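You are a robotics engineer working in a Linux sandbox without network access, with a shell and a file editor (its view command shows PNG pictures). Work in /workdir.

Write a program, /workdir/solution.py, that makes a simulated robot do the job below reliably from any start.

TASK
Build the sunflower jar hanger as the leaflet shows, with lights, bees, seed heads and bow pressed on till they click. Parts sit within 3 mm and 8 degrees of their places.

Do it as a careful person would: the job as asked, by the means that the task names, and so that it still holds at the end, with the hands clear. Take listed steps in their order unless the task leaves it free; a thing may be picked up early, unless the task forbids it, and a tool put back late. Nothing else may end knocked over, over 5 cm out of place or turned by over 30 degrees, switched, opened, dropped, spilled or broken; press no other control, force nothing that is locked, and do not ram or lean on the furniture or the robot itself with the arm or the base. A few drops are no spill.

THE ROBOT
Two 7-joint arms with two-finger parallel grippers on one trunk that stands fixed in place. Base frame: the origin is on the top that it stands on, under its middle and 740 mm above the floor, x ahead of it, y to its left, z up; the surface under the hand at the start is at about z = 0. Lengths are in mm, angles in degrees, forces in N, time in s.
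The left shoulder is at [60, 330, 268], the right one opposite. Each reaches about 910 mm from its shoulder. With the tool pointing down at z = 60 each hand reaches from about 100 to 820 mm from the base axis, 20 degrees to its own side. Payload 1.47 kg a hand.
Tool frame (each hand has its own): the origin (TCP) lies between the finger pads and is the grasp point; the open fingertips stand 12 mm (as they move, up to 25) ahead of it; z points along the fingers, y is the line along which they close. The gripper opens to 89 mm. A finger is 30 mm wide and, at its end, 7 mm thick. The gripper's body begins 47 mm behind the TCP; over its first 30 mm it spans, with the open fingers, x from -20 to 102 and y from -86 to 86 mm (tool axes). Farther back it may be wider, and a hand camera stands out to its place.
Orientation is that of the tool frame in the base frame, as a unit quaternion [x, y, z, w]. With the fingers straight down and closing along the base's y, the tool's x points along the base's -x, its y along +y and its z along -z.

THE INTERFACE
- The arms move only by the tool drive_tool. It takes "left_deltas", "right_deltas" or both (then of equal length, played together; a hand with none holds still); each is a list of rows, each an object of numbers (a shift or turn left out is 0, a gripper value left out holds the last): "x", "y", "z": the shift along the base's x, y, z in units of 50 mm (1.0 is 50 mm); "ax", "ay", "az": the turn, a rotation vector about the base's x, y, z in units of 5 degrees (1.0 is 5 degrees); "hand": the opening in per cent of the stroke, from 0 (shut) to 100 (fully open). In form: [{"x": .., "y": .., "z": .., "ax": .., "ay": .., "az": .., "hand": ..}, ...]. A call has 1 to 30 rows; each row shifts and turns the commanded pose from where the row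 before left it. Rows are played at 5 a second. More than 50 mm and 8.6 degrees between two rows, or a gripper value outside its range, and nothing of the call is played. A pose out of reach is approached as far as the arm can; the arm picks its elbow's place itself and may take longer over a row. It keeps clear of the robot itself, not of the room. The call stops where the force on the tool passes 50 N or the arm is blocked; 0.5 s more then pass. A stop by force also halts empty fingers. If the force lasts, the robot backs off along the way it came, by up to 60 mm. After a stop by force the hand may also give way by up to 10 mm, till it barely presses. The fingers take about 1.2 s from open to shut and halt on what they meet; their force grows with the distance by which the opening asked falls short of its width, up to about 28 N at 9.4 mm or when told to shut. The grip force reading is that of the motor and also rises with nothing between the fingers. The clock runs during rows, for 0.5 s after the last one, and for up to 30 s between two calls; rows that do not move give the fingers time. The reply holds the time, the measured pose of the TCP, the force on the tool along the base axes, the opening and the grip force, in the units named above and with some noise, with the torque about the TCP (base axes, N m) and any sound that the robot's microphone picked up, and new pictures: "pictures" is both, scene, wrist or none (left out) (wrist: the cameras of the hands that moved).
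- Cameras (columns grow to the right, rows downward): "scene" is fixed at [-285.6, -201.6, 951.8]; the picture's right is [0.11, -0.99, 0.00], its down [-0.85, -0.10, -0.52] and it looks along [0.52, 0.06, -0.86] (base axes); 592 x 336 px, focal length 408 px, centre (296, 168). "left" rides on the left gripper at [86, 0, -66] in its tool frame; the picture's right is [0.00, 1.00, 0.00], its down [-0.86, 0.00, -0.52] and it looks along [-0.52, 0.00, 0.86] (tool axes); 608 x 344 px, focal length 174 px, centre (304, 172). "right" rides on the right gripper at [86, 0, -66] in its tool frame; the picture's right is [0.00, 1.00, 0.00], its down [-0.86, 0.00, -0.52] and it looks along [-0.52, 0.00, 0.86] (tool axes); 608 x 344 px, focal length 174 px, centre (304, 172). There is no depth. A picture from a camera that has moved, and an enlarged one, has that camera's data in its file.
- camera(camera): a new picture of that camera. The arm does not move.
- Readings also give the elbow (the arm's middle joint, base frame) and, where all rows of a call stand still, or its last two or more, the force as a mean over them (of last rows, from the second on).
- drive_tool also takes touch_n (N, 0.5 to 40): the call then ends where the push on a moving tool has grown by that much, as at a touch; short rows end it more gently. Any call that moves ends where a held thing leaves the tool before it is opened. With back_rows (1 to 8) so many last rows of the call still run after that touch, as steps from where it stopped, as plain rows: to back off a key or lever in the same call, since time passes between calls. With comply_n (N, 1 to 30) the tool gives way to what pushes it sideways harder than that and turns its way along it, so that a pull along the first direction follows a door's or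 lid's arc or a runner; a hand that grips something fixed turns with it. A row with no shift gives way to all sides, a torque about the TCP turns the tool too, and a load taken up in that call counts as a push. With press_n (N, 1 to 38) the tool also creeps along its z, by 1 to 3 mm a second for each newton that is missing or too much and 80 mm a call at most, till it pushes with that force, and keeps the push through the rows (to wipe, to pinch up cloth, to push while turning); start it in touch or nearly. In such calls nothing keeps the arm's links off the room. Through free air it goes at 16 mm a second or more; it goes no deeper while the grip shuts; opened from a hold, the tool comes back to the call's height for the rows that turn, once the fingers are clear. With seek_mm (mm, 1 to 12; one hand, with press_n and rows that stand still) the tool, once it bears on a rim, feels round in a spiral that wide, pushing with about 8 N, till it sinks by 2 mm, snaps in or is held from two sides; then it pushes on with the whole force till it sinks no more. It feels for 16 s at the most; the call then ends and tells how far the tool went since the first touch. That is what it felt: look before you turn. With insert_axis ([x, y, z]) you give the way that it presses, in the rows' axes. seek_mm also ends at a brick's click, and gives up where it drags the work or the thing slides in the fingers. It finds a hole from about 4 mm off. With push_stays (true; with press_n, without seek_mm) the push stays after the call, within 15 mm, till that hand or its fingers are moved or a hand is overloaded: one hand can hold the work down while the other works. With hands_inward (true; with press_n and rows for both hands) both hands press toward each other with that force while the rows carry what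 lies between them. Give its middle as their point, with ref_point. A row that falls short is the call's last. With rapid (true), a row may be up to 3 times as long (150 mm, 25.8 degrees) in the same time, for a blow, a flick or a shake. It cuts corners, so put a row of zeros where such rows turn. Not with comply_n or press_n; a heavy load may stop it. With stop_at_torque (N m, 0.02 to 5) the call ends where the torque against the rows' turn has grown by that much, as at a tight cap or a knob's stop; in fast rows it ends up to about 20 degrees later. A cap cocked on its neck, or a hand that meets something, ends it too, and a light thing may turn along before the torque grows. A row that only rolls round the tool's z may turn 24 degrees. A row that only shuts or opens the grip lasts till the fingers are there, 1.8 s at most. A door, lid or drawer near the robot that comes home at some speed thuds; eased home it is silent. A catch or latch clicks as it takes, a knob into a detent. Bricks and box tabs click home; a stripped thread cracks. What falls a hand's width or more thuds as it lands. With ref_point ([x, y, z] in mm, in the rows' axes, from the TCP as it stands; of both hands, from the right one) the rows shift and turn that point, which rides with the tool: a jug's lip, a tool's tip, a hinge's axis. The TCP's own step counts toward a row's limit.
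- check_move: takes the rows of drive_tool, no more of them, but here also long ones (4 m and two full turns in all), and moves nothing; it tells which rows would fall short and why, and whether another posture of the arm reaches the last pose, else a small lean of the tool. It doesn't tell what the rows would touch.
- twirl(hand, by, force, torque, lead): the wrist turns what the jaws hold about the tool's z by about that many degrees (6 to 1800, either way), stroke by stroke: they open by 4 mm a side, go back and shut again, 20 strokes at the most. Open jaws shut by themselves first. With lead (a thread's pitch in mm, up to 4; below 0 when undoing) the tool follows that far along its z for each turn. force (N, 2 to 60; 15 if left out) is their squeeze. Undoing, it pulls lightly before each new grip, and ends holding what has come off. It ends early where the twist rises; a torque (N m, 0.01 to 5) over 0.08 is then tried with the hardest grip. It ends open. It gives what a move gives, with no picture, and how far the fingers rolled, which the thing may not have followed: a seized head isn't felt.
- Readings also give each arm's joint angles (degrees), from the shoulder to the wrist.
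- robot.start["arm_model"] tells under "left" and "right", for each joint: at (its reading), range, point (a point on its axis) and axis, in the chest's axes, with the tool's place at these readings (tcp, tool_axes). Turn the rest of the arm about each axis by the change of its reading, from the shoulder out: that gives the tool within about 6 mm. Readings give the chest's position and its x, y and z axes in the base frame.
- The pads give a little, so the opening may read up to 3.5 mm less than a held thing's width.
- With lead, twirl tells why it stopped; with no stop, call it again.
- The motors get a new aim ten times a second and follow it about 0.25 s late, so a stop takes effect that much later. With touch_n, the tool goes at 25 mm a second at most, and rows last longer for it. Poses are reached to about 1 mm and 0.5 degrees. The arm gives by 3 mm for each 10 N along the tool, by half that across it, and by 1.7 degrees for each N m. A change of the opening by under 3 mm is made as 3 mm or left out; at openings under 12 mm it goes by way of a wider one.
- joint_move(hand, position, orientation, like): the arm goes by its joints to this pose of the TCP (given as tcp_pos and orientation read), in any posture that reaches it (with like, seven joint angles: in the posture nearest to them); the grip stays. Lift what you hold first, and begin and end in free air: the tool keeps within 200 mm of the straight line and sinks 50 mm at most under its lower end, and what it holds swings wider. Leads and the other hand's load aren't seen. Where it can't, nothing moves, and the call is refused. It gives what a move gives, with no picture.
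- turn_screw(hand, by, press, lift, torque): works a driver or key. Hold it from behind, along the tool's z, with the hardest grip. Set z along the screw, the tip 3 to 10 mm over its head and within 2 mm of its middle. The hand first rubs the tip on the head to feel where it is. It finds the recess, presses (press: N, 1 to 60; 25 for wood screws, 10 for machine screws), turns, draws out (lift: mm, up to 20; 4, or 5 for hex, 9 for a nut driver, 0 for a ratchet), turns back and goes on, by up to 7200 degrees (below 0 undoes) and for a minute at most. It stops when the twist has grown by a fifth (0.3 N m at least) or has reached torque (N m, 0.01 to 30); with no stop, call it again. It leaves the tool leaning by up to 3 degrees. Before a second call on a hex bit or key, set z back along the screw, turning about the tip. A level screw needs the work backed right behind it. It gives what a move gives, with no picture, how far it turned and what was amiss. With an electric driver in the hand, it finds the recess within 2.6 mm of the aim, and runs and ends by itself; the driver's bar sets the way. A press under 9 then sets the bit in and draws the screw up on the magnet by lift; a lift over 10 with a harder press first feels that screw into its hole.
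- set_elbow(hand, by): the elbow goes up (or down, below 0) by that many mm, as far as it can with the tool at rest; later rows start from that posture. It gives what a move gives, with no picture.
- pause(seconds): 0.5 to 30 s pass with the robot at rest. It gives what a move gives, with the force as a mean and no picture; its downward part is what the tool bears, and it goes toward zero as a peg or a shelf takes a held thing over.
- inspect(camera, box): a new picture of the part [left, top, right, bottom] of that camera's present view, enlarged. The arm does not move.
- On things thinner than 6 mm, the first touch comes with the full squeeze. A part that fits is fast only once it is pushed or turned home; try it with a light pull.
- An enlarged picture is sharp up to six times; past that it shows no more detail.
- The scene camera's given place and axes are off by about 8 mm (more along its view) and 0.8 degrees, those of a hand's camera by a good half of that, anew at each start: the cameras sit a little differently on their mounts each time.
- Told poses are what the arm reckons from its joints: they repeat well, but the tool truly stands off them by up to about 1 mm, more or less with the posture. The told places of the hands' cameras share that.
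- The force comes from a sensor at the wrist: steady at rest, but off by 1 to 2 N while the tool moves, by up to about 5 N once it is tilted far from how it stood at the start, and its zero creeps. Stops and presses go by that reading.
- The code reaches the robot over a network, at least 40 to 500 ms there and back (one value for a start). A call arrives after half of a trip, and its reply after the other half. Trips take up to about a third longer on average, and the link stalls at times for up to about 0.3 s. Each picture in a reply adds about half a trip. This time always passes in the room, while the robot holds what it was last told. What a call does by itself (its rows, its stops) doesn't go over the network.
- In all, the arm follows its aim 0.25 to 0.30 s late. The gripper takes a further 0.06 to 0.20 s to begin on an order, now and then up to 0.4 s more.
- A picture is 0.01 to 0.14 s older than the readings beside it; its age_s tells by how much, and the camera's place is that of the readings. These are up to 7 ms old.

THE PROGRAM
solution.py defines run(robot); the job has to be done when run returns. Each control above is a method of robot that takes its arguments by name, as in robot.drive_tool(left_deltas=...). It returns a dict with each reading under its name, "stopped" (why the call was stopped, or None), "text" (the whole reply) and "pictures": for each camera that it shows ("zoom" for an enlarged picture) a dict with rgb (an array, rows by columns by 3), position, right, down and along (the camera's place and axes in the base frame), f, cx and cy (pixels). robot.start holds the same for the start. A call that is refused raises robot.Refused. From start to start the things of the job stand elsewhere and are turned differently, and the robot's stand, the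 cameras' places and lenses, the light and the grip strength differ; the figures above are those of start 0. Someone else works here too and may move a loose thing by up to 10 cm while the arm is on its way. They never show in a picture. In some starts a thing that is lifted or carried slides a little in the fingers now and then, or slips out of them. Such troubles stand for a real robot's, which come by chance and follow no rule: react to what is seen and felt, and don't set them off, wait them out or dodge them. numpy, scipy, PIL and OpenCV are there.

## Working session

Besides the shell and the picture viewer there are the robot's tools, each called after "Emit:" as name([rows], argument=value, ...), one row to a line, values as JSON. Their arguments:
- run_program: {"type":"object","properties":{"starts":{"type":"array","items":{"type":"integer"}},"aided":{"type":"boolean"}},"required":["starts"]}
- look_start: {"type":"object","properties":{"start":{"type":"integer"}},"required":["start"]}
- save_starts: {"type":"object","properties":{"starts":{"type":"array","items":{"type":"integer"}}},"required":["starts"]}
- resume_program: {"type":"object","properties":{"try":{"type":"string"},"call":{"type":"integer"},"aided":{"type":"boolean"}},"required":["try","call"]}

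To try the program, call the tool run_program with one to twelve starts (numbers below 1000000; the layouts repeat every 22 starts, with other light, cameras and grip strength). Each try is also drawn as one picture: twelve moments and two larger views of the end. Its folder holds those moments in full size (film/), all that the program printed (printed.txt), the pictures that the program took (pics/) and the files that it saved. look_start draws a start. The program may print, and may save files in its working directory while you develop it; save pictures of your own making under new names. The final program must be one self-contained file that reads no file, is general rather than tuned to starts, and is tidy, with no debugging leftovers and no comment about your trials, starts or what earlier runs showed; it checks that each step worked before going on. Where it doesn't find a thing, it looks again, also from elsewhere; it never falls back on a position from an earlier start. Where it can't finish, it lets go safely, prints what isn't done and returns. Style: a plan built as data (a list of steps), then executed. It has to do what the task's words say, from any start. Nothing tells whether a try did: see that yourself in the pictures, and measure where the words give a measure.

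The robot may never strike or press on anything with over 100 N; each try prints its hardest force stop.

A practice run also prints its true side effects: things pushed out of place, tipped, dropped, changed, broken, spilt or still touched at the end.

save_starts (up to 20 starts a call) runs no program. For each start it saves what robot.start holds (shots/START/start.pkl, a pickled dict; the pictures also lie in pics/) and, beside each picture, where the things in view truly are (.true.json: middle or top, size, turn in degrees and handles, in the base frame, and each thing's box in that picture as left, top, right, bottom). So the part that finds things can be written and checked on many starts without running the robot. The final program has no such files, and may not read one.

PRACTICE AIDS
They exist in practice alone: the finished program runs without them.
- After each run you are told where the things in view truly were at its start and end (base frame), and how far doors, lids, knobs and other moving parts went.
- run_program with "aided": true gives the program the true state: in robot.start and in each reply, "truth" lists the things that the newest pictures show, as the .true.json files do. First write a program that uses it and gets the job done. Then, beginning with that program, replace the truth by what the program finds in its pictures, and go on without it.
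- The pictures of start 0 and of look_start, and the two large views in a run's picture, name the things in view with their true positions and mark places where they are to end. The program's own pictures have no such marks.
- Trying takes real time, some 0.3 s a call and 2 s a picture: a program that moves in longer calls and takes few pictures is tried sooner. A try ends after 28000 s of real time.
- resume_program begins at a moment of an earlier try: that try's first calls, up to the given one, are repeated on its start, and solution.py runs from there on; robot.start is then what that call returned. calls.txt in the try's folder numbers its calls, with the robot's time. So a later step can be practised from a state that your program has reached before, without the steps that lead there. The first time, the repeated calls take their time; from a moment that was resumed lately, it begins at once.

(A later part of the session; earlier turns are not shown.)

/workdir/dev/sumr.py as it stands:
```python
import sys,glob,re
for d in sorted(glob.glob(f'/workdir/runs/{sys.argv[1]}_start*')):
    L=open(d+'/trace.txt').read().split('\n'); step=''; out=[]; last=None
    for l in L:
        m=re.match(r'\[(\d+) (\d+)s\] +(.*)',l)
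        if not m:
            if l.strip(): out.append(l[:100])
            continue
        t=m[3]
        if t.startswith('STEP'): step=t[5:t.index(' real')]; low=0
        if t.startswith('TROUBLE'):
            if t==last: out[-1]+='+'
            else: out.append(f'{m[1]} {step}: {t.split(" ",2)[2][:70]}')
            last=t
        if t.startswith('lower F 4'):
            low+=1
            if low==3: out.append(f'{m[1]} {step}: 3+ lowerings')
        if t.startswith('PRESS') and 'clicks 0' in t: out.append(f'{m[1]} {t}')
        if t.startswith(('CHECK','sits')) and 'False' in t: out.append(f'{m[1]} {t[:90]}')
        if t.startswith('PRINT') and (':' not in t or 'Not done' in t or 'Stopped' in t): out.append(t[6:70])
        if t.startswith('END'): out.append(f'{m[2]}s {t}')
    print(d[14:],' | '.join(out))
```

```bash
cd /workdir; cat dev/src/90_worker.py dev/src/95_run.py
```

```text
# ---------------------------------------------------------------- doing the work

class Worker(Planner):
    """Picks the parts up, fits them and checks each step."""

    def __init__(self, robot):
        super().__init__(robot)
        self.held = None  # the transfer that is under way
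        self.inserted_by = None  # the hand that has just put a part on its seat

    def load(self, hand):
        if self.held and self.held.hand == hand:
            cloud = self.held.thing.kind.shape.cloud
            cloud = cloud[np.unique(np.round(cloud / 12), axis=0, return_index=True)[1]]
            return np.c_[apply(inverse(self.held.tool), cloud), np.full(len(cloud), 5.0)]

    def open_wide(self, hand, width):
        """Open the fingers so that the camera sees past them, as far as there is room."""
        for opening in (max(width + 20, 64), width + 20):
            if self.space_for(hand, opening).hand_gap(self.tool(hand)[None])[0] > 0:
                return self.grip(hand, opening)

    def lower(self, hand, goal, force, step=1.5, beyond=2.0):
        """Go straight down till something is touched; returns how high the tool then stands over the goal."""
        self.shift(hand, [0, 0, goal[2, 3] - beyond - self.tool(hand)[2, 3]], step=step, touch_n=force, rest=2)
        return self.tool(hand)[2, 3] - goal[2, 3]

    def close_on(self, transfer, goal):
        """Go down round the thing to that pose of the tool, and shut the fingers on it."""
        hand, name = transfer.hand, transfer.thing.kind.name
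        self.grip(hand, transfer.opening)
        self.move(hand, raised(goal, 22, transfer.slant), rest=2)
        self.move(hand, raised(goal, 5, transfer.slant), step=8, touch_n=4, rest=2)
        stopped = self.move(hand, goal, step=2, touch_n=4, rest=1)
        if apart(self.tool(hand), goal)[0] > 2.5:
            self.refused[hand].append(self.joints(hand))
            raise Trouble(f"the fingers can't get down beside the {name}")
        if stopped:
            self.shift(hand, [0, 0, 1])
        if not transfer.hold.suits(self.grip(hand, 0)):
            self.grip(hand, transfer.opening)
            raise Trouble(f"the fingers didn't close on the {name}")

    def slide_board(self, transfer, shift):
        """Draw the board over the table by its large post."""
        hand = transfer.hand
        self.travel(hand, transfer.posture, STROKE)
        self.sight_board(self.look(hand), self.board.middle)
        self.close_on(transfer, self.board.pose @ transfer.tool)
        before = self.tool(hand)
        self.shift(hand, shift, step=3, touch_n=14, rest=2)
        self.board.pose = levelled(self.tool(hand) @ inverse(before) @ self.board.pose)
        self.grip(hand, transfer.opening)
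        self.shift(hand, [0, 0, HOVER], step=15)
        self.grip(hand, STROKE)
        whole = self.look(hand)
        self.sight_board(whole, self.board.middle)
        self.take_stock(whole, self.board.middle, 260, 2)

    def make_room(self, steps):
        """Draw the board a little away from the robot, if that is in the way at one of the seats."""
        cramped, goal = [step for step in steps if self.crampedness(step, np.zeros(3))], None
        for _ in range(3 * bool(cramped)):
            try:
                if goal is None:
                    self.survey(self.board.middle)
                    self.survey(self.board.middle)
                    goal = self.board.middle + self.plan_slide(cramped)
                shift, ways = (goal - self.board.middle) * [1, 1, 0], self.grips(self.board)
                if ways and norm(shift) > 8:
                    self.slide_board(ways[0], shift)
            except MISHAPS as trouble:
                print(f"board: {trouble}")
                self.recover(trouble)

    def pick(self, transfer):
        """Take a last look at the thing from close by, then grip and lift it."""
        hand, hold, name = transfer.hand, transfer.hold, transfer.thing.kind.name
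        self.travel(hand, transfer.posture, transfer.opening)
        self.open_wide(hand, hold.width)
        expected = transfer.thing
        self.take_stock(self.look(hand), expected.middle, expected.kind.shape.radius + 55)
        planned = expected.pose @ transfer.tool
        options = [(thing, T) for thing in self.things if thing.kind is expected.kind and thing is not expected
                   for T in thing.kind.alike(thing.pose) if np.all(np.less(apart(T @ transfer.tool, planned), 20))]
        if not options:
            self.things = [thing for thing in self.things if thing is not expected]
            self.suspect(expected.middle, 90, 1.5)
            raise Trouble(f"the {name} isn't where it was")
        thing, T = min(options, key=lambda option: sum(apart(option[1] @ transfer.tool, planned)))
        goal = T @ transfer.tool
        way_down = np.array([raised(goal, by, transfer.slant) for by in (0, 10, 20, 35)])
        if (any(thing.bears(other) for other in self.things)
                or self.space_for(hand, transfer.opening, (thing,)).hand_gap(way_down).min() < -0.8):
            raise Trouble(f"there is no room for the fingers round the {name}")
        self.close_on(transfer, goal)
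        self.things.remove(thing)
        self.held = replace(transfer, thing=thing, tool=inverse(T) @ self.tool(hand))
        self.held.tool[:3, 3] -= self.held.tool[:3, 1] * ((self.held.tool[:3, 3] - transfer.tool[:3, 3]) @ self.held.tool[:3, 1])
        self.move(hand, raised(self.tool(hand), HOVER, transfer.slant), step=15)

    def in_hand(self):
        """The held part, where it is taken to be."""
        held = self.held
        if self.opening(held.hand) < held.hold.width - 7 - held.hold.yields:
            raise Dropped(f"the {held.thing.kind.name} is no longer in the fingers")
        return Thing(held.thing.kind, self.tool(held.hand) @ inverse(held.tool))

    def sight_held(self, whole):
        """Measure how the part sits in the fingers; returns it."""
        held, tool, guess = self.held, self.tool(self.held.hand), self.in_hand()
        picture = replace(self.enlarge(whole, guess.points, 10), gloom=0.3)
        thing, quality = refine([picture], guess, [2, 2, 1, 2, 2, 2], (3, 1.5, 0.7))
        if quality < GOOD + 0.1:
            slid = [Thing(guess.kind, tool @ twist([x, 0, z, 0, pitch, 0]) @ inverse(held.tool))
                    for x, z in ((0, 0), (-6, 0), (6, 0), (0, 5)) for pitch in (0, -12, 12)]
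            thing, quality = max([(thing, quality + 0.1)] + [
                refine([picture], start, [4, 4, 4, 6, 6, 4], (5, 3, 1.5, 0.7)) for start in slid], key=lambda found: found[1])
        if quality < FAIR:
            raise Trouble(f"the {guess.kind.name} can't be made out in the fingers")
        held.tool = inverse(thing.pose) @ tool
        return thing

    def carry(self, poses):
        """Bring the held part over the easiest of these poses; returns its number."""
        held = self.held
        for self.ease in EASES:
            space = self.space_for(held.hand, held.hold.width + 8)
            costs, postures = self.costs(space, raised(np.array(poses), 2 * self.ease), held.tool[None])
            if np.isfinite(costs.min()):
                self.travel(held.hand, postures[np.argmin(costs), 0])
                return np.argmin(costs)
        raise Trouble(f"the {held.thing.kind.name} can't be brought to its place in this grip")

    def release(self, *spares):
        held = self.held
        self.held = None
        for spare in spares:
            self.grip(held.hand, held.hold.width + spare)
        self.shift(held.hand, [0, 0, HOVER], step=15)

    def set_down(self):
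        """Put the held part on its free spot of the table."""
        held, hand = self.held, self.held.hand
        self.carry([held.spot])
        whole = self.look(hand)
        thing, placed = self.in_hand(), Thing(held.thing.kind, held.spot)
        self.take_stock(whole, placed.middle, 120, covered=[thing])
        goal = held.spot @ held.tool
        if (cKDTree(self.obstacles(())[:, :2]).query(placed.cloud[:, :2])[0].min() < 8
                or self.space_for(hand, held.hold.width + 12).hand_gap(raised(goal, 2)[None])[0] < -0.8):
            raise Trouble(f"the spot for the {thing.kind.name} isn't free")
        self.move(hand, raised(goal, 7), step=10, touch_n=5, rest=1)
        if all(self.lower(hand, goal, force, 1.2, 3) > 3 for force in (2, 4)):
            raise Trouble(f"the {thing.kind.name} can't be set down")
        self.release(9, 12)
        self.things.append(placed)

    def feel_in(self, step, hand, goal, width):
        """Lower the held part to the tool's goal, feeling round if it bears on a rim; returns whether it went in."""
        for height in (6, 2.5):
            self.move(hand, raised(goal, step.entry + height), step=4, rest=2)
        left, inside = self.lower(hand, goal, 4), min(step.entry - 2.2, 3.5)
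        if left > step.entry + 3:
            self.refused[hand].append(self.joints(hand))
            self.suspect(goal[:3, 3], 60, 2)
            raise Trouble(f"something is in the way of the {step.kind.name}")
        if left > inside:
            self.shift(hand, [], rest=2, press_n=5, seek_mm=width, insert_axis=[0, 0, -1])
            x, y, left = self.tool(hand)[:3, 3] - goal[:3, 3]
            if left < inside:
                self.board.pose = flat(x, y) @ self.board.pose
        return left < inside

    def insert(self, step):
        """Put the held part onto its pin or into its hole, and let go once it is there."""
        held, hand = self.held, self.held.hand
        seats = step.kind.alike(step.seat)
        seat = seats[self.carry(self.board.pose @ seats)]
        self.clicked = went_in = False
        for width in (2.5, 2.5, 4, 4):
            self.move(hand, raised(self.board.pose @ seat @ held.tool, step.entry + 12), step=15, touch_n=8)
            whole, before = self.look(hand), self.in_hand()
            thing = self.sight_held(whole)
            self.sight_board(whole, apply(self.board.pose, seat[:3, 3]), [thing])
            goal = self.board.pose @ seat @ held.tool
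            if np.any(np.greater(apart(self.tool(hand), raised(goal, step.entry + 12)), (25, 10))):
                raise Trouble(f"the {step.kind.name} or the board has shifted")
            sure = went_in and np.all(np.less(off_seat(thing, before.pose), (1.5, 4)))  # it went in without sliding
            went_in = self.feel_in(step, hand, goal, width)
            if went_in and (self.clicked or sure or self.sits(step, self.in_hand(), self.look(hand), 4)):
                self.inserted_by = hand
                return self.release(8)
            self.shift(hand, [0, 0, goal[2, 3] + step.entry + 6 - self.tool(hand)[2, 3]], step=8)
        held.troubles += 1
        raise Trouble(f"the {step.kind.name} won't go on")

    def sits(self, step, guess, whole, within):
        """Whether the picture shows the part, taken to be at the guess, within that distance of its seat."""
        picture = replace(self.enlarge(whole, guess.points, 12), gloom=0.4)
        thing, quality = refine([picture], guess, [2, 2, 1, 2, 2, 4], (4, 2, 1, 0.7), BOARD_TOP - guess.pose[2, 3])
        return quality > FAIR and np.all(np.less(off_seat(thing, self.board.pose @ step.seat), (within, 7)))

    def press(self, step, hand):
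        """Push the part home with the shut fingertips, harder and harder till it clicks; returns the hand that did so."""
        hand, goal, q = self.plan_press(step, hand)
        if np.abs(q - self.joints(hand)).max() > 20:
            self.travel(hand, q, 0)
        self.grip(hand, 0)
        self.move(hand, raised(goal, 8), step=15, touch_n=8, rest=3)
        idle = self.force(hand)
        loads = (10, 20, 29, 37, 43, 46, 48) if self.lower(hand, goal, 3, 1.2, 4) < 5 else ()
        touch, pushed = self.tool(hand)[:3, 3], np.zeros(3)
        for load in loads:
            push = (give(hand, self.joints(hand)) @ (self.force(hand) - idle - load * UP)
                    + (touch - self.tool(hand)[:3, 3]) * [1, 1, 0])
            if self.clicked or self.shift(hand, push, rest=3):
                break
            pushed += push
        self.shift(hand, -pushed, step=5)
        if not self.clicked:
            self.refused[hand].append(self.joints(hand))
        self.shift(hand, [0, 0, HOVER - 10], step=15)
        return hand

    def check(self, step, hand):
        """Look at the board, from other sides if need be; returns whether the part sits on it as it should."""
        self.open_wide(hand, step.kind.holds[0].width)
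        for turn in (0, 120, 120):
            seated = Thing(step.kind, self.board.pose @ step.seat)
            yaws = yaw_of(self.tool(hand)) + 180 + turn + np.array([-60, -30, 0, 30, 60])
            if turn and not self.view(hand, seated.middle, 190, (15, 30, 45), yaws):
                continue
            whole = self.look(hand)
            self.sight_board(whole, seated.middle, [seated])
            if self.sits(step, Thing(step.kind, self.board.pose @ step.seat), whole, 2.5):
                return True
        return False

    def secure(self, step):
        """Press the inserted part home if it clicks, and make sure that it sits."""
        for _ in range(3 * step.clicks):
            if not self.clicked:
                self.inserted_by = self.press(step, self.inserted_by)
        sits = self.check(step, self.inserted_by) or self.clicked
        self.inserted_by = None
        if not sits:
            self.suspect(apply(self.board.pose, step.seat[:3, 3]), 60, 2)
            raise Trouble(f"the {step.kind.name} doesn't sit right")
        if step.clicks and not self.clicked:
            print(f"{step.name}: it sits in its place, but no click was heard")
        self.done.append(step)

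    def next_transfer(self, step):
        """Plan the next transfer, looking round till there is one."""
        if self.doubt.max() > 1:
            self.survey()
        for _ in range(14):
            transfer = self.plan(step)
            if transfer:
                return transfer
            self.survey()
        raise Trouble(f"no {step.kind.name} can be found that a hand can take")

    def advance(self, step):
        """Do the next thing that the step needs."""
        if self.held and self.held.troubles > (self.held.spot is None):
            self.held = self.aside([self.held]) or self.held
        if self.inserted_by:
            self.secure(step)
        elif not self.held:
            self.pick(self.next_transfer(step))
        elif self.held.spot is None:
            self.insert(step)
        else:
            self.set_down()

    def recover(self, trouble):
        """Get the hands clear after trouble, and note where a lost part may lie."""
        if self.held and isinstance(trouble, Dropped):
            self.suspect(self.tool(self.held.hand)[:3, 3], 120, 3)
            self.held = None
            self.call("pause", seconds=2)
        if self.held:
            self.held.troubles += 1
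        for hand in HANDS:
            with suppress(Trouble):
                self.rise(hand)

    def carry_out(self, step):
        """Do one step of the plan, trying again after trouble."""
        troubles = 0
        for _ in range(50):
            try:
                self.advance(step)
            except MISHAPS as trouble:
                print(f"{step.name}: {trouble}")
                troubles += 1
                self.recover(trouble)
            if step in self.done:
                return
            if troubles > 11:
                break
        raise Trouble(f"the {step.name} can't be fitted")

    def stand_clear(self):
        """Put down what is still held, and take the hands away from the work."""
        with suppress(*MISHAPS):
            if self.held:
                self.held = self.aside([self.held]) or self.held
                if self.held.spot is not None:
                    self.set_down()
        with suppress(Trouble):
            if self.held:
                self.lower(self.held.hand, np.eye(4), 4, 10)
                self.release(12)
        for hand in HANDS if self.leaflet is not None else ():
            with suppress(*MISHAPS):
                self.rise(hand)
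                self.park(hand)


def off_seat(thing, seat):
    """How far, and by what angle, a thing lies from its seat."""
    if not thing.kind.turns:
        return norm(thing.pose[:3, 3] - seat[:3, 3]), lean_of(inverse(seat) @ thing.pose)
    distances, angles = apart(thing.kind.alike(seat), thing.pose)
    return distances[0], angles.min()
# ---------------------------------------------------------------- the job, in the leaflet's order

PLAN = [
    *(Step(f"leaf {n}", LEAF, flat(x, y, BOARD_TOP, yaw), 8.8) for n, (x, y, yaw) in enumerate(LEAF_PLACES, 1)),
    Step("welcome plate", PLATE, flat(-82, -52, BOARD_TOP), 8.7),
    Step("raffia band", BAND, flat(-139, 0, BOARD_TOP), 17),
    *(Step(f"bee {n}", BEE, flat(*at, BOARD_TOP), 5.3, True) for n, at in enumerate(BEE_PINS, 1)),
    *(Step(f"light {n}", LIGHT, flat(*at, 4), 8, True) for n, at in enumerate(LIGHT_HOLES, 1)),
    *(Step(f"{size} orange ring", RINGS[size, "orange"], flat(*at, 22), 31) for size, at in POSTS.items()),
    *(Step(f"{size} yellow ring", RINGS[size, "yellow"], flat(*at, 34, 180 / 14), 19) for size, at in POSTS.items()),
    *(Step(HEADS[size].name, HEADS[size], flat(*at, 46), 7, True) for size, at in POSTS.items()),
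    Step("bow", BOW, flat(*BAND_PINS[0], 23), 6, True),
]


def run(robot):
    worker = Worker(robot)
    try:
        worker.get_bearings()
        worker.make_room(PLAN)
        for step in PLAN:
            worker.carry_out(step)
    except MISHAPS as trouble:
        print(f"Stopped: {trouble}.")
    worker.stand_clear()
    missing = [step.name for step in PLAN if step not in worker.done]
    print("Not done: " + ", ".join(missing) if missing else "The jar hanger is built.")
```

Emit:
run_program(starts=[0,1,2,4,7,10,12,13,18,21,17,19], aided=true)

```text
start 0: the program ran to its end; ended at 1649 s after 1197 calls; force stops 0; side effects: none; picture: runs/031_start0/film.png
truly, at the start (base frame, mm): jar shaped board middle [281.0, -212.0, 27.0], turned -131.0 degrees; wooden leaf middle [533.0, -471.0, 5.0], turned -169.0 degrees; wooden leaf middle [519.0, -592.0, 5.0], turned 46.0 degrees; wooden leaf middle [729.0, -403.0, 5.0], turned 49.0 degrees; large orange petal ring middle [420.0, -420.0, 6.0], turned 91.0 degrees; large yellow petal ring middle [837.0, -364.0, 6.0], turned 106.0 degrees; small orange petal ring middle [762.0, -477.0, 6.0], turned -149.0 degrees; small yellow petal ring middle [510.0, -254.0, 6.0], turned -154.0 degrees; raffia band middle [252.0, -22.0, 6.0], turned -49.0 degrees; welcome plate middle [86.0, -62.0, 5.0], turned -7.0 degrees; peg light middle [137.0, -111.0, 6.0], turned 123.0 degrees; peg light middle [32.0, 195.0, 6.0], turned 167.0 degrees; peg light middle [367.0, 41.0, 6.0], turned 39.0 degrees; peg light middle [445.0, -48.0, 6.0], turned 132.0 degrees; resin bee middle [255.0, 130.0, 7.0], turned -83.0 degrees; resin bee middle [365.0, 185.0, 7.0], turned 146.0 degrees
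truly, at the end (base frame, mm): jar shaped board middle [314.0, -214.0, 27.0], turned -132.0 degrees; wooden leaf middle [310.0, -314.0, 17.0], turned -112.0 degrees; wooden leaf middle [241.0, -328.0, 17.0], turned -70.0 degrees; wooden leaf middle [242.0, -207.0, 17.0], turned -117.0 degrees; large orange petal ring middle [333.0, -246.0, 28.0], turned 126.0 degrees; large yellow petal ring middle [333.0, -246.0, 40.0], turned -16.0 degrees; small orange petal ring middle [224.0, -267.0, 28.0], turned 125.0 degrees; small yellow petal ring middle [224.0, -267.0, 40.0], turned -171.0 degrees; raffia band middle [400.0, -117.0, 18.0], turned 48.0 degrees; welcome plate middle [324.0, -125.0, 17.0], turned -41.0 degrees; peg light middle [407.0, -235.0, 21.0], turned 64.0 degrees; peg light middle [194.0, -216.0, 21.0], turned -26.0 degrees; peg light middle [259.0, -146.0, 21.0], turned 63.0 degrees; peg light middle [277.0, -375.0, 21.0], turned 60.0 degrees; peg light middle [351.0, -308.0, 21.0], turned 31.0 degrees; resin bee middle [292.0, -178.0, 20.0], turned 48.0 degrees

start 1: the program ran to its end; ended at 1653 s after 1154 calls; force stops 0; side effects: none; picture: runs/031_start1/film.png
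truly, at the start (base frame, mm): jar shaped board middle [287.0, -195.0, 27.0], turned -94.0 degrees; wooden leaf middle [579.0, -492.0, 5.0], turned 87.0 degrees; wooden leaf middle [360.0, -567.0, 5.0], turned 175.0 degrees; wooden leaf middle [607.0, -681.0, 5.0], turned -30.0 degrees; large orange petal ring middle [190.0, -546.0, 6.0], turned -101.0 degrees; large yellow petal ring middle [470.0, -547.0, 6.0], turned -93.0 degrees; small orange petal ring middle [327.0, -694.0, 6.0], turned 91.0 degrees; small yellow petal ring middle [679.0, -507.0, 6.0], turned 163.0 degrees; raffia band middle [266.0, 64.0, 6.0], turned -93.0 degrees; welcome plate middle [457.0, 156.0, 5.0], turned -179.0 degrees; peg light middle [453.0, 276.0, 6.0], turned 34.0 degrees; peg light middle [209.0, 100.0, 6.0], turned 100.0 degrees; peg light middle [524.0, 230.0, 6.0], turned 59.0 degrees; peg light middle [573.0, 127.0, 6.0], turned 148.0 degrees; peg light middle [317.0, 209.0, 6.0], turned 116.0 degrees; resin bee middle [578.0, 215.0, 7.0], turned -160.0 degrees
truly, at the end (base frame, mm): jar shaped board middle [306.0, -194.0, 27.0], turned -94.0 degrees; wooden leaf middle [320.0, -328.0, 17.0], turned 149.0 degrees; wooden leaf middle [365.0, -275.0, 17.0], turned -73.0 degrees; wooden leaf middle [246.0, -234.0, 17.0], turned 101.0 degrees; large orange petal ring middle [341.0, -208.0, 28.0], turned -16.0 degrees; large yellow petal ring middle [341.0, -207.0, 40.0], turned -29.0 degrees; small orange petal ring middle [267.0, -291.0, 28.0], turned -170.0 degrees; small yellow petal ring middle [267.0, -291.0, 40.0], turned 22.0 degrees; raffia band middle [314.0, -64.0, 18.0], turned -94.0 degrees; welcome plate middle [259.0, -118.0, 17.0], turned -3.0 degrees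; peg light middle [392.0, -152.0, 21.0], turned -108.0 degrees; peg light middle [377.0, -344.0, 21.0], turned 12.0 degrees; peg light middle [213.0, -269.0, 21.0], turned -19.0 degrees; peg light middle [221.0, -174.0, 21.0], turned -18.0 degrees; peg light middle [394.0, -245.0, 21.0], turned -45.0 degrees; resin bee middle [221.0, -332.0, 20.0], turned 87.0 degrees

start 2: the program ran to its end; ended at 1357 s after 1049 calls; force stops 0; side effects: none; picture: runs/031_start2/film.png
truly, at the start (base frame, mm): jar shaped board middle [339.0, -184.0, 27.0], turned -90.0 degrees; wooden leaf middle [355.0, -460.0, 5.0], turned 11.0 degrees; wooden leaf middle [157.0, -212.0, 5.0], turned 59.0 degrees; wooden leaf middle [311.0, -530.0, 5.0], turned -27.0 degrees; large orange petal ring middle [547.0, -711.0, 6.0], turned -100.0 degrees; large yellow petal ring middle [480.0, -472.0, 6.0], turned -69.0 degrees; small orange petal ring middle [397.0, -713.0, 6.0], turned -106.0 degrees; small yellow petal ring middle [584.0, -525.0, 6.0], turned -174.0 degrees; raffia band middle [380.0, 30.0, 6.0], turned -82.0 degrees; welcome plate middle [214.0, 142.0, 5.0], turned -14.0 degrees; peg light middle [232.0, 127.0, 15.0], turned -61.0 degrees; peg light middle [665.0, 105.0, 6.0], turned 22.0 degrees; peg light middle [522.0, 74.0, 6.0], turned -68.0 degrees; peg light middle [430.0, 361.0, 6.0], turned 170.0 degrees; peg light middle [491.0, -52.0, 6.0], turned 44.0 degrees; resin bee middle [541.0, 128.0, 7.0], turned 65.0 degrees
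truly, at the end (base frame, mm): jar shaped board middle [339.0, -186.0, 27.0], turned -91.0 degrees; wooden leaf middle [402.0, -265.0, 17.0], turned 109.0 degrees; wooden leaf middle [280.0, -228.0, 17.0], turned -76.0 degrees; wooden leaf middle [359.0, -320.0, 17.0], turned -29.0 degrees; large orange petal ring middle [375.0, -198.0, 28.0], turned -41.0 degrees; large yellow petal ring middle [374.0, -198.0, 40.0], turned -24.0 degrees; small orange petal ring middle [305.0, -285.0, 28.0], turned -38.0 degrees; small yellow petal ring middle [305.0, -284.0, 40.0], turned -129.0 degrees; raffia band middle [342.0, -56.0, 18.0], turned -91.0 degrees; welcome plate middle [289.0, -112.0, 17.0], turned -1.0 degrees; peg light middle [424.0, -141.0, 21.0], turned -148.0 degrees; peg light middle [416.0, -333.0, 21.0], turned -168.0 degrees; peg light middle [249.0, -265.0, 21.0], turned 15.0 degrees; peg light middle [429.0, -233.0, 21.0], turned -149.0 degrees; peg light middle [253.0, -170.0, 21.0], turned -76.0 degrees; resin bee middle [354.0, -126.0, 20.0], turned 89.0 degrees

start 4: the program ran to its end; ended at 1754 s after 1133 calls; force stops 0; side effects: none; picture: runs/031_start4/film.png
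truly, at the start (base frame, mm): jar shaped board middle [377.0, -175.0, 27.0], turned -45.0 degrees; wooden leaf middle [616.0, -260.0, 5.0], turned 86.0 degrees; wooden leaf middle [583.0, -530.0, 5.0], turned 62.0 degrees; wooden leaf middle [361.0, -401.0, 5.0], turned 152.0 degrees; large orange petal ring middle [433.0, -528.0, 6.0], turned 65.0 degrees; large yellow petal ring middle [834.0, -352.0, 6.0], turned -130.0 degrees; small orange petal ring middle [664.0, -439.0, 6.0], turned 43.0 degrees; small yellow petal ring middle [683.0, -326.0, 6.0], turned 130.0 degrees; raffia band middle [217.0, -305.0, 6.0], turned -115.0 degrees; welcome plate middle [-74.0, 101.0, 5.0], turned -55.0 degrees; peg light middle [353.0, 34.0, 6.0], turned -19.0 degrees; peg light middle [292.0, 151.0, 6.0], turned -157.0 degrees; peg light middle [43.0, 78.0, 6.0], turned -161.0 degrees; peg light middle [310.0, 73.0, 6.0], turned 127.0 degrees; peg light middle [425.0, -11.0, 6.0], turned 40.0 degrees; resin bee middle [273.0, 25.0, 7.0], turned -77.0 degrees
truly, at the end (base frame, mm): jar shaped board middle [373.0, -179.0, 27.0], turned -47.0 degrees; wooden leaf middle [473.0, -191.0, 17.0], turned 153.0 degrees; wooden leaf middle [361.0, -250.0, 17.0], turned 148.0 degrees; wooden leaf middle [481.0, -261.0, 17.0], turned -165.0 degrees; large orange petal ring middle [407.0, -162.0, 28.0], turned 134.0 degrees; large yellow petal ring middle [406.0, -162.0, 40.0], turned -83.0 degrees; small orange petal ring middle [418.0, -273.0, 28.0], turned 82.0 degrees; small yellow petal ring middle [418.0, -273.0, 40.0], turned 172.0 degrees; raffia band middle [284.0, -84.0, 18.0], turned -47.0 degrees; welcome plate middle [284.0, -161.0, 17.0], turned 44.0 degrees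; peg light middle [364.0, -298.0, 21.0], turned -120.0 degrees; peg light middle [402.0, -87.0, 21.0], turned -31.0 degrees; peg light middle [531.0, -229.0, 21.0], turned -62.0 degrees; peg light middle [300.0, -227.0, 21.0], turned -32.0 degrees; peg light middle [470.0, -149.0, 21.0], turned -29.0 degrees; resin bee middle [341.0, -125.0, 20.0], turned 133.0 degrees

start 7: the program ran to its end; ended at 1428 s after 1094 calls; force stops 0; side effects: none; picture: runs/031_start7/film.png
truly, at the start (base frame, mm): jar shaped board middle [348.0, -193.0, 27.0], turned -90.0 degrees; wooden leaf middle [176.0, -316.0, 5.0], turned -76.0 degrees; wooden leaf middle [386.0, -551.0, 5.0], turned 100.0 degrees; wooden leaf middle [411.0, -424.0, 5.0], turned -92.0 degrees; large orange petal ring middle [290.0, -471.0, 6.0], turned 23.0 degrees; large yellow petal ring middle [591.0, -596.0, 6.0], turned 55.0 degrees; small orange petal ring middle [465.0, -516.0, 6.0], turned 174.0 degrees; small yellow petal ring middle [484.0, -421.0, 6.0], turned -86.0 degrees; raffia band middle [505.0, 77.0, 6.0], turned 92.0 degrees; welcome plate middle [512.0, 279.0, 5.0], turned -17.0 degrees; peg light middle [516.0, 278.0, 15.0], turned -108.0 degrees; peg light middle [451.0, 165.0, 6.0], turned 115.0 degrees; peg light middle [489.0, -42.0, 6.0], turned -42.0 degrees; peg light middle [107.0, 35.0, 6.0], turned 104.0 degrees; peg light middle [179.0, -14.0, 6.0], turned 46.0 degrees; resin bee middle [319.0, 292.0, 7.0], turned 121.0 degrees
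truly, at the end (base frame, mm): jar shaped board middle [348.0, -194.0, 27.0], turned -90.0 degrees; wooden leaf middle [371.0, -327.0, 17.0], turned -28.0 degrees; wooden leaf middle [290.0, -236.0, 17.0], turned 105.0 degrees; wooden leaf middle [413.0, -271.0, 17.0], turned -70.0 degrees; large orange petal ring middle [384.0, -205.0, 28.0], turned 64.0 degrees; large yellow petal ring middle [385.0, -205.0, 40.0], turned 77.0 degrees; small orange petal ring middle [316.0, -293.0, 28.0], turned -141.0 degrees; small yellow petal ring middle [316.0, -293.0, 40.0], turned -51.0 degrees; raffia band middle [348.0, -64.0, 18.0], turned 90.0 degrees; welcome plate middle [296.0, -121.0, 17.0], turned 0.0 degrees; peg light middle [432.0, -147.0, 21.0], turned -178.0 degrees; peg light middle [260.0, -275.0, 21.0], turned 47.0 degrees; peg light middle [262.0, -179.0, 21.0], turned 44.0 degrees; peg light middle [428.0, -339.0, 21.0], turned -14.0 degrees; resin bee middle [308.0, -181.0, 20.0], turned 90.0 degrees; resin bee middle [362.0, -133.0, 20.0], turned 90.0 degrees

start 10: the program ran to its end; ended at 765 s after 696 calls; force stops 0; side effects: none; picture: runs/031_start10/film.png
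truly, at the start (base frame, mm): jar shaped board middle [279.0, -208.0, 27.0], turned -95.0 degrees; wooden leaf middle [474.0, -338.0, 5.0], turned 71.0 degrees; wooden leaf middle [550.0, -650.0, 5.0], turned 123.0 degrees; wooden leaf middle [448.0, -175.0, 5.0], turned -57.0 degrees; large orange petal ring middle [176.0, -742.0, 6.0], turned 121.0 degrees; large yellow petal ring middle [424.0, -530.0, 6.0], turned 83.0 degrees; small orange petal ring middle [362.0, -628.0, 6.0], turned -89.0 degrees; small yellow petal ring middle [361.0, -761.0, 6.0], turned -174.0 degrees; raffia band middle [250.0, 38.0, 6.0], turned -72.0 degrees; welcome plate middle [493.0, 296.0, 5.0], turned -14.0 degrees; peg light middle [453.0, 315.0, 6.0], turned -176.0 degrees; peg light middle [450.0, 161.0, 6.0], turned 92.0 degrees; peg light middle [388.0, 325.0, 6.0], turned -150.0 degrees; peg light middle [200.0, 57.0, 6.0], turned 93.0 degrees; peg light middle [215.0, 292.0, 6.0], turned 41.0 degrees; resin bee middle [215.0, 174.0, 7.0], turned -87.0 degrees
truly, at the end (base frame, mm): jar shaped board middle [308.0, -193.0, 27.0], turned -94.0 degrees; wooden leaf middle [365.0, -275.0, 17.0], turned 106.0 degrees; wooden leaf middle [247.0, -231.0, 17.0], turned 101.0 degrees; wooden leaf middle [319.0, -327.0, 17.0], turned -32.0 degrees; large orange petal ring middle [176.0, -742.0, 6.0], turned 121.0 degrees; large yellow petal ring middle [424.0, -530.0, 6.0], turned 83.0 degrees; small orange petal ring middle [362.0, -628.0, 6.0], turned -89.0 degrees; small yellow petal ring middle [361.0, -761.0, 6.0], turned -174.0 degrees; raffia band middle [318.0, -64.0, 18.0], turned -94.0 degrees; welcome plate middle [261.0, -117.0, 17.0], turned -5.0 degrees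; peg light middle [450.0, 161.0, 6.0], turned 92.0 degrees; resin bee middle [215.0, 174.0, 7.0], turned -87.0 degrees; resin bee middle [326.0, -133.0, 20.0], turned 86.0 degrees; resin bee middle [464.0, -30.0, 7.0], turned 93.0 degrees; red seed head middle [453.0, -615.0, 6.0], turned -64.0 degrees; brown seed head middle [243.0, -422.0, 6.0], turned -114.0 degrees
Not done: bee 2, bee 3, light 1, light 2, light 3, light 4,

start 12: the program ran to its end; ended at 1227 s after 986 calls; force stops 0; side effects: none; picture: runs/031_start12/film.png
truly, at the start (base frame, mm): jar shaped board middle [253.0, -134.0, 27.0], turned 179.0 degrees; wooden leaf middle [466.0, -345.0, 5.0], turned 83.0 degrees; wooden leaf middle [177.0, -367.0, 5.0], turned 53.0 degrees; wooden leaf middle [497.0, -731.0, 5.0], turned 6.0 degrees; large orange petal ring middle [391.0, -584.0, 6.0], turned -63.0 degrees; large yellow petal ring middle [552.0, -531.0, 6.0], turned -3.0 degrees; small orange petal ring middle [367.0, -374.0, 6.0], turned 17.0 degrees; small yellow petal ring middle [484.0, -433.0, 6.0], turned 85.0 degrees; raffia band middle [390.0, 10.0, 6.0], turned -88.0 degrees; welcome plate middle [568.0, 95.0, 5.0], turned 157.0 degrees; peg light middle [550.0, 299.0, 6.0], turned 35.0 degrees; peg light middle [253.0, 310.0, 6.0], turned 150.0 degrees; peg light middle [436.0, 232.0, 6.0], turned -177.0 degrees; peg light middle [223.0, 48.0, 6.0], turned 165.0 degrees; peg light middle [497.0, -116.0, 6.0], turned 132.0 degrees; resin bee middle [479.0, 207.0, 7.0], turned -161.0 degrees
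truly, at the end (base frame, mm): jar shaped board middle [253.0, -133.0, 27.0], turned 180.0 degrees; wooden leaf middle [175.0, -196.0, 17.0], turned -161.0 degrees; wooden leaf middle [120.0, -154.0, 17.0], turned 62.0 degrees; wooden leaf middle [210.0, -74.0, 17.0], turned 14.0 degrees; large orange petal ring middle [242.0, -168.0, 28.0], turned 25.0 degrees; large yellow petal ring middle [242.0, -168.0, 40.0], turned 64.0 degrees; small orange petal ring middle [155.0, -100.0, 28.0], turned 102.0 degrees; small yellow petal ring middle [154.0, -100.0, 40.0], turned 167.0 degrees; raffia band middle [383.0, -133.0, 18.0], turned 180.0 degrees; welcome plate middle [326.0, -81.0, 17.0], turned -90.0 degrees; peg light middle [108.0, -211.0, 21.0], turned -168.0 degrees; peg light middle [173.0, -44.0, 21.0], turned 15.0 degrees; peg light middle [299.0, -217.0, 21.0], turned -168.0 degrees; peg light middle [269.0, -47.0, 21.0], turned -106.0 degrees; peg light middle [207.0, -223.0, 21.0], turned 162.0 degrees; resin bee middle [266.0, -93.0, 20.0], turned 1.0 degrees

start 13: the program ran to its end; ended at 1354 s after 1039 calls; force stops 0; side effects: none; picture: runs/031_start13/film.png
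truly, at the start (base frame, mm): jar shaped board middle [343.0, -191.0, 27.0], turned -90.0 degrees; wooden leaf middle [142.0, -260.0, 5.0], turned 113.0 degrees; wooden leaf middle [272.0, -426.0, 5.0], turned -173.0 degrees; wooden leaf middle [437.0, -417.0, 5.0], turned 67.0 degrees; large orange petal ring middle [138.0, -534.0, 6.0], turned -134.0 degrees; large yellow petal ring middle [270.0, -603.0, 6.0], turned -103.0 degrees; small orange petal ring middle [598.0, -495.0, 6.0], turned -16.0 degrees; small yellow petal ring middle [394.0, -508.0, 6.0], turned -96.0 degrees; raffia band middle [306.0, 28.0, 6.0], turned -95.0 degrees; welcome plate middle [449.0, 321.0, 5.0], turned 49.0 degrees; peg light middle [423.0, 17.0, 6.0], turned 173.0 degrees; peg light middle [490.0, -48.0, 6.0], turned -91.0 degrees; peg light middle [550.0, 187.0, 6.0], turned 97.0 degrees; peg light middle [618.0, 86.0, 6.0], turned 34.0 degrees; peg light middle [203.0, -56.0, 6.0], turned -127.0 degrees; resin bee middle [316.0, 322.0, 7.0], turned -52.0 degrees
truly, at the end (base frame, mm): jar shaped board middle [341.0, -201.0, 27.0], turned -91.0 degrees; wooden leaf middle [282.0, -244.0, 17.0], turned 104.0 degrees; wooden leaf middle [361.0, -335.0, 17.0], turned 151.0 degrees; wooden leaf middle [404.0, -280.0, 17.0], turned 109.0 degrees; large orange petal ring middle [377.0, -213.0, 28.0], turned -64.0 degrees; large yellow petal ring middle [377.0, -213.0, 40.0], turned -27.0 degrees; small orange petal ring middle [308.0, -300.0, 28.0], turned 12.0 degrees; small yellow petal ring middle [307.0, -300.0, 40.0], turned -54.0 degrees; raffia band middle [345.0, -71.0, 18.0], turned -91.0 degrees; welcome plate middle [292.0, -127.0, 17.0], turned -1.0 degrees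; peg light middle [431.0, -249.0, 21.0], turned 164.0 degrees; peg light middle [256.0, -184.0, 21.0], turned 44.0 degrees; peg light middle [252.0, -280.0, 21.0], turned 175.0 degrees; peg light middle [418.0, -348.0, 21.0], turned -134.0 degrees; resin bee middle [262.0, -342.0, 20.0], turned 88.0 degrees; resin bee middle [357.0, -141.0, 20.0], turned 89.0 degrees

start 18: the program ran to its end; ended at 801 s after 648 calls; force stops 0; side effects: none; picture: runs/031_start18/film.png
truly, at the start (base frame, mm): jar shaped board middle [316.0, 270.0, 27.0], turned -174.0 degrees; wooden leaf middle [102.0, 30.0, 5.0], turned 110.0 degrees; wooden leaf middle [615.0, -112.0, 5.0], turned 127.0 degrees; wooden leaf middle [479.0, 38.0, 5.0], turned -113.0 degrees; large orange petal ring middle [378.0, 63.0, 6.0], turned 159.0 degrees; large yellow petal ring middle [427.0, -58.0, 6.0], turned -173.0 degrees; small orange petal ring middle [319.0, -255.0, 6.0], turned 144.0 degrees; small yellow petal ring middle [474.0, -163.0, 6.0], turned 72.0 degrees; raffia band middle [314.0, 430.0, 6.0], turned -86.0 degrees; welcome plate middle [211.0, 507.0, 5.0], turned -15.0 degrees; peg light middle [538.0, 464.0, 6.0], turned -12.0 degrees; peg light middle [541.0, 521.0, 6.0], turned -23.0 degrees; peg light middle [434.0, 481.0, 6.0], turned 154.0 degrees; peg light middle [249.0, 628.0, 6.0], turned -174.0 degrees; peg light middle [222.0, 519.0, 15.0], turned 46.0 degrees; resin bee middle [440.0, 669.0, 7.0], turned 127.0 degrees
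truly, at the end (base frame, mm): jar shaped board middle [336.0, 270.0, 27.0], turned -173.0 degrees; wooden leaf middle [207.0, 233.0, 17.0], turned 69.0 degrees; wooden leaf middle [287.0, 324.0, 17.0], turned -158.0 degrees; wooden leaf middle [267.0, 198.0, 17.0], turned 27.0 degrees; large orange petal ring middle [378.0, 63.0, 6.0], turned 159.0 degrees; large yellow petal ring middle [427.0, -58.0, 6.0], turned -173.0 degrees; small orange petal ring middle [319.0, -255.0, 6.0], turned 144.0 degrees; small yellow petal ring middle [474.0, -163.0, 6.0], turned 72.0 degrees; raffia band middle [466.0, 285.0, 18.0], turned -173.0 degrees; welcome plate middle [403.0, 331.0, 17.0], turned -83.0 degrees; peg light middle [538.0, 464.0, 6.0], turned -12.0 degrees; peg light middle [541.0, 521.0, 6.0], turned -23.0 degrees; peg light middle [434.0, 481.0, 6.0], turned 154.0 degrees; peg light middle [249.0, 628.0, 6.0], turned -174.0 degrees; peg light middle [95.0, 536.0, 17.0], turned 106.0 degrees; resin bee middle [186.0, 479.0, 7.0], turned 29.0 degrees
Not done: bee 3, light 1, light 2, light 3, light 4, light 5

start 21: the program ran to its end; ended at 1469 s after 1097 calls; force stops 0; side effects: none; picture: runs/031_start21/film.png
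truly, at the start (base frame, mm): jar shaped board middle [356.0, -209.0, 27.0], turned -91.0 degrees; wooden leaf middle [234.0, -609.0, 5.0], turned 110.0 degrees; wooden leaf middle [445.0, -729.0, 5.0], turned 138.0 degrees; large orange petal ring middle [567.0, -520.0, 6.0], turned 38.0 degrees; large yellow petal ring middle [259.0, -478.0, 6.0], turned -164.0 degrees; small orange petal ring middle [438.0, -608.0, 6.0], turned 84.0 degrees; small yellow petal ring middle [422.0, -479.0, 6.0], turned -96.0 degrees; raffia band middle [342.0, 16.0, 6.0], turned -78.0 degrees; welcome plate middle [418.0, 356.0, 5.0], turned -133.0 degrees; peg light middle [500.0, -8.0, 6.0], turned 3.0 degrees; peg light middle [519.0, 109.0, 6.0], turned 61.0 degrees; peg light middle [630.0, 190.0, 6.0], turned 45.0 degrees; resin bee middle [657.0, 96.0, 7.0], turned 28.0 degrees; resin bee middle [521.0, 281.0, 7.0], turned 17.0 degrees; resin bee middle [564.0, 125.0, 7.0], turned -96.0 degrees; red seed head middle [360.0, -636.0, 6.0], turned 83.0 degrees
truly, at the end (base frame, mm): jar shaped board middle [361.0, -210.0, 27.0], turned -93.0 degrees; wooden leaf middle [377.0, -345.0, 17.0], turned -31.0 degrees; wooden leaf middle [422.0, -291.0, 17.0], turned 107.0 degrees; wooden leaf middle [301.0, -251.0, 17.0], turned -78.0 degrees; large orange petal ring middle [397.0, -223.0, 28.0], turned 87.0 degrees; large yellow petal ring middle [396.0, -223.0, 40.0], turned -105.0 degrees; small orange petal ring middle [325.0, -308.0, 28.0], turned 139.0 degrees; small yellow petal ring middle [325.0, -308.0, 40.0], turned -80.0 degrees; raffia band middle [367.0, -81.0, 18.0], turned -93.0 degrees; welcome plate middle [312.0, -135.0, 17.0], turned -2.0 degrees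; peg light middle [434.0, -359.0, 21.0], turned -21.0 degrees; peg light middle [275.0, -192.0, 21.0], turned 102.0 degrees; peg light middle [269.0, -288.0, 21.0], turned 10.0 degrees; peg light middle [447.0, -167.0, 21.0], turned -137.0 degrees; resin bee middle [278.0, -350.0, 20.0], turned 87.0 degrees; resin bee middle [377.0, -150.0, 20.0], turned 87.0 degrees

start 17: the program ran to its end; ended at 1193 s after 981 calls; force stops 0; side effects: none; picture: runs/031_start17/film.png
truly, at the start (base frame, mm): jar shaped board middle [343.0, -191.0, 27.0], turned -90.0 degrees; wooden leaf middle [188.0, -400.0, 5.0], turned -47.0 degrees; wooden leaf middle [161.0, -515.0, 5.0], turned 176.0 degrees; wooden leaf middle [479.0, -591.0, 5.0], turned -91.0 degrees; large orange petal ring middle [284.0, -459.0, 6.0], turned 3.0 degrees; large yellow petal ring middle [375.0, -573.0, 6.0], turned 176.0 degrees; small orange petal ring middle [377.0, -735.0, 6.0], turned -157.0 degrees; small yellow petal ring middle [419.0, -429.0, 6.0], turned -45.0 degrees; raffia band middle [364.0, 23.0, 6.0], turned -95.0 degrees; welcome plate middle [229.0, 139.0, 5.0], turned -90.0 degrees; peg light middle [436.0, 120.0, 6.0], turned -171.0 degrees; peg light middle [537.0, 291.0, 6.0], turned 114.0 degrees; peg light middle [165.0, -51.0, 6.0], turned -178.0 degrees; peg light middle [237.0, 324.0, 6.0], turned 68.0 degrees; peg light middle [317.0, 234.0, 6.0], turned -149.0 degrees; resin bee middle [443.0, 193.0, 7.0], turned -110.0 degrees
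truly, at the end (base frame, mm): jar shaped board middle [339.0, -196.0, 27.0], turned -90.0 degrees; wooden leaf middle [362.0, -330.0, 17.0], turned -28.0 degrees; wooden leaf middle [404.0, -274.0, 17.0], turned 110.0 degrees; wooden leaf middle [281.0, -240.0, 17.0], turned -75.0 degrees; large orange petal ring middle [375.0, -207.0, 28.0], turned 40.0 degrees; large yellow petal ring middle [375.0, -208.0, 40.0], turned -128.0 degrees; small orange petal ring middle [308.0, -296.0, 28.0], turned -89.0 degrees; small yellow petal ring middle [308.0, -296.0, 40.0], turned -25.0 degrees; raffia band middle [338.0, -66.0, 18.0], turned -90.0 degrees; welcome plate middle [286.0, -124.0, 17.0], turned 0.0 degrees; peg light middle [430.0, -241.0, 21.0], turned 104.0 degrees; peg light middle [423.0, -149.0, 21.0], turned 14.0 degrees; peg light middle [420.0, -341.0, 21.0], turned -106.0 degrees; peg light middle [251.0, -278.0, 21.0], turned -44.0 degrees; peg light middle [253.0, -182.0, 21.0], turned -46.0 degrees; resin bee middle [299.0, -184.0, 20.0], turned 90.0 degrees

start 19: the program ran to its end; ended at 1518 s after 996 calls; force stops 0; side effects: none; picture: runs/031_start19/film.png
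truly, at the start (base frame, mm): jar shaped board middle [326.0, -197.0, 27.0], turned -92.0 degrees; wooden leaf middle [279.0, -456.0, 5.0], turned -86.0 degrees; wooden leaf middle [390.0, -455.0, 5.0], turned 175.0 degrees; wooden leaf middle [153.0, -501.0, 5.0], turned -39.0 degrees; large orange petal ring middle [307.0, -583.0, 6.0], turned 5.0 degrees; large yellow petal ring middle [595.0, -493.0, 6.0], turned -112.0 degrees; small orange petal ring middle [386.0, -755.0, 6.0], turned -109.0 degrees; small yellow petal ring middle [479.0, -540.0, 6.0], turned -14.0 degrees; raffia band middle [323.0, 22.0, 6.0], turned -88.0 degrees; welcome plate middle [585.0, 125.0, 5.0], turned -49.0 degrees; peg light middle [446.0, 30.0, 6.0], turned 117.0 degrees; peg light middle [433.0, 247.0, 6.0], turned -158.0 degrees; peg light middle [501.0, 274.0, 6.0], turned 50.0 degrees; peg light middle [479.0, -113.0, 6.0], turned -54.0 degrees; peg light middle [107.0, -70.0, 6.0], turned -145.0 degrees; resin bee middle [468.0, 86.0, 7.0], turned 153.0 degrees
truly, at the end (base frame, mm): jar shaped board middle [330.0, -200.0, 27.0], turned -92.0 degrees; wooden leaf middle [347.0, -334.0, 17.0], turned -30.0 degrees; wooden leaf middle [392.0, -279.0, 17.0], turned 108.0 degrees; wooden leaf middle [271.0, -241.0, 17.0], turned 102.0 degrees; large orange petal ring middle [366.0, -213.0, 28.0], turned 88.0 degrees; large yellow petal ring middle [366.0, -212.0, 40.0], turned -79.0 degrees; small orange petal ring middle [295.0, -297.0, 28.0], turned -91.0 degrees; small yellow petal ring middle [294.0, -297.0, 40.0], turned -2.0 degrees; raffia band middle [336.0, -70.0, 18.0], turned -92.0 degrees; welcome plate middle [282.0, -124.0, 17.0], turned -2.0 degrees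; peg light middle [416.0, -156.0, 21.0], turned -17.0 degrees; peg light middle [239.0, -277.0, 21.0], turned 43.0 degrees; peg light middle [404.0, -348.0, 21.0], turned -48.0 degrees; peg light middle [419.0, -249.0, 21.0], turned 72.0 degrees; resin bee middle [347.0, -140.0, 20.0], turned 87.0 degrees; resin bee middle [291.0, -185.0, 20.0], turned 88.0 degrees
```

```bash
cd /workdir; python3 dev/sumr.py 031 2>&1 | cut -c1-220 | head -150
```

```text
031_start0 288 welcome plate: there is no free way for the left arm | 480 light 1: the right arm was stopped on its way: it fell short+ | 777 light 5: there is no free way for the left arm+ | 782 light 5: there is no fre
031_start1 257 welcome plate: the part slipped out of the fingers+ | The jar hanger is built. | 1653s END real 1858
031_start10 284 raffia band: the part slipped out of the fingers++ | 458 bee 2: the bee isn't where it was+++++++++++ | Stopped: the bee 2 can't be fitted. | Not done: bee 2, bee 3, light 1, light 2, light 3, light 4, li
031_start12 591 sits light 3 False q0.00 rel [0.2, -0.5, 1.3, 0.1, 0.0, 0.1] light@[107.2, -213.0, 22.4] y | The jar hanger is built. | 1227s END real 1351
031_start13 117 leaf 2: the fingers didn't close on the leaf | 123 leaf 2: the leaf isn't where it was | The jar hanger is built. | 1354s END real 1858
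031_start17 The jar hanger is built. | 1192s END real 1505
031_start18 121 leaf 1: the part slipped out of the fingers | 471 bee 3: the bee can't be made out in the fingers+++++++++++ | Stopped: the bee 3 can't be fitted. | Not done: bee 3, light 1, light 2, light 3, light 4, li
031_start19 The jar hanger is built. | 1518s END real 1901
031_start2 87 leaf 1: the fingers didn't close on the leaf | 93 leaf 1: the leaf isn't where it was | 152 leaf 2: the part slipped out of the fingers | The jar hanger is built. | 1357s END real 1646
031_start21 543 light 3: the light is no longer in the fingers | 545 light 3: the part slipped out of the fingers+ | The jar hanger is built. | 1469s END real 1676
031_start4 275 welcome plate: there is no free way for the left arm+++++ | 865 large orange ring: the fingers didn't close on the large orange ring | 871 large orange ring: the large orange ring isn't where it was | The 
031_start7 The jar hanger is built. | 1428s END real 1502
```

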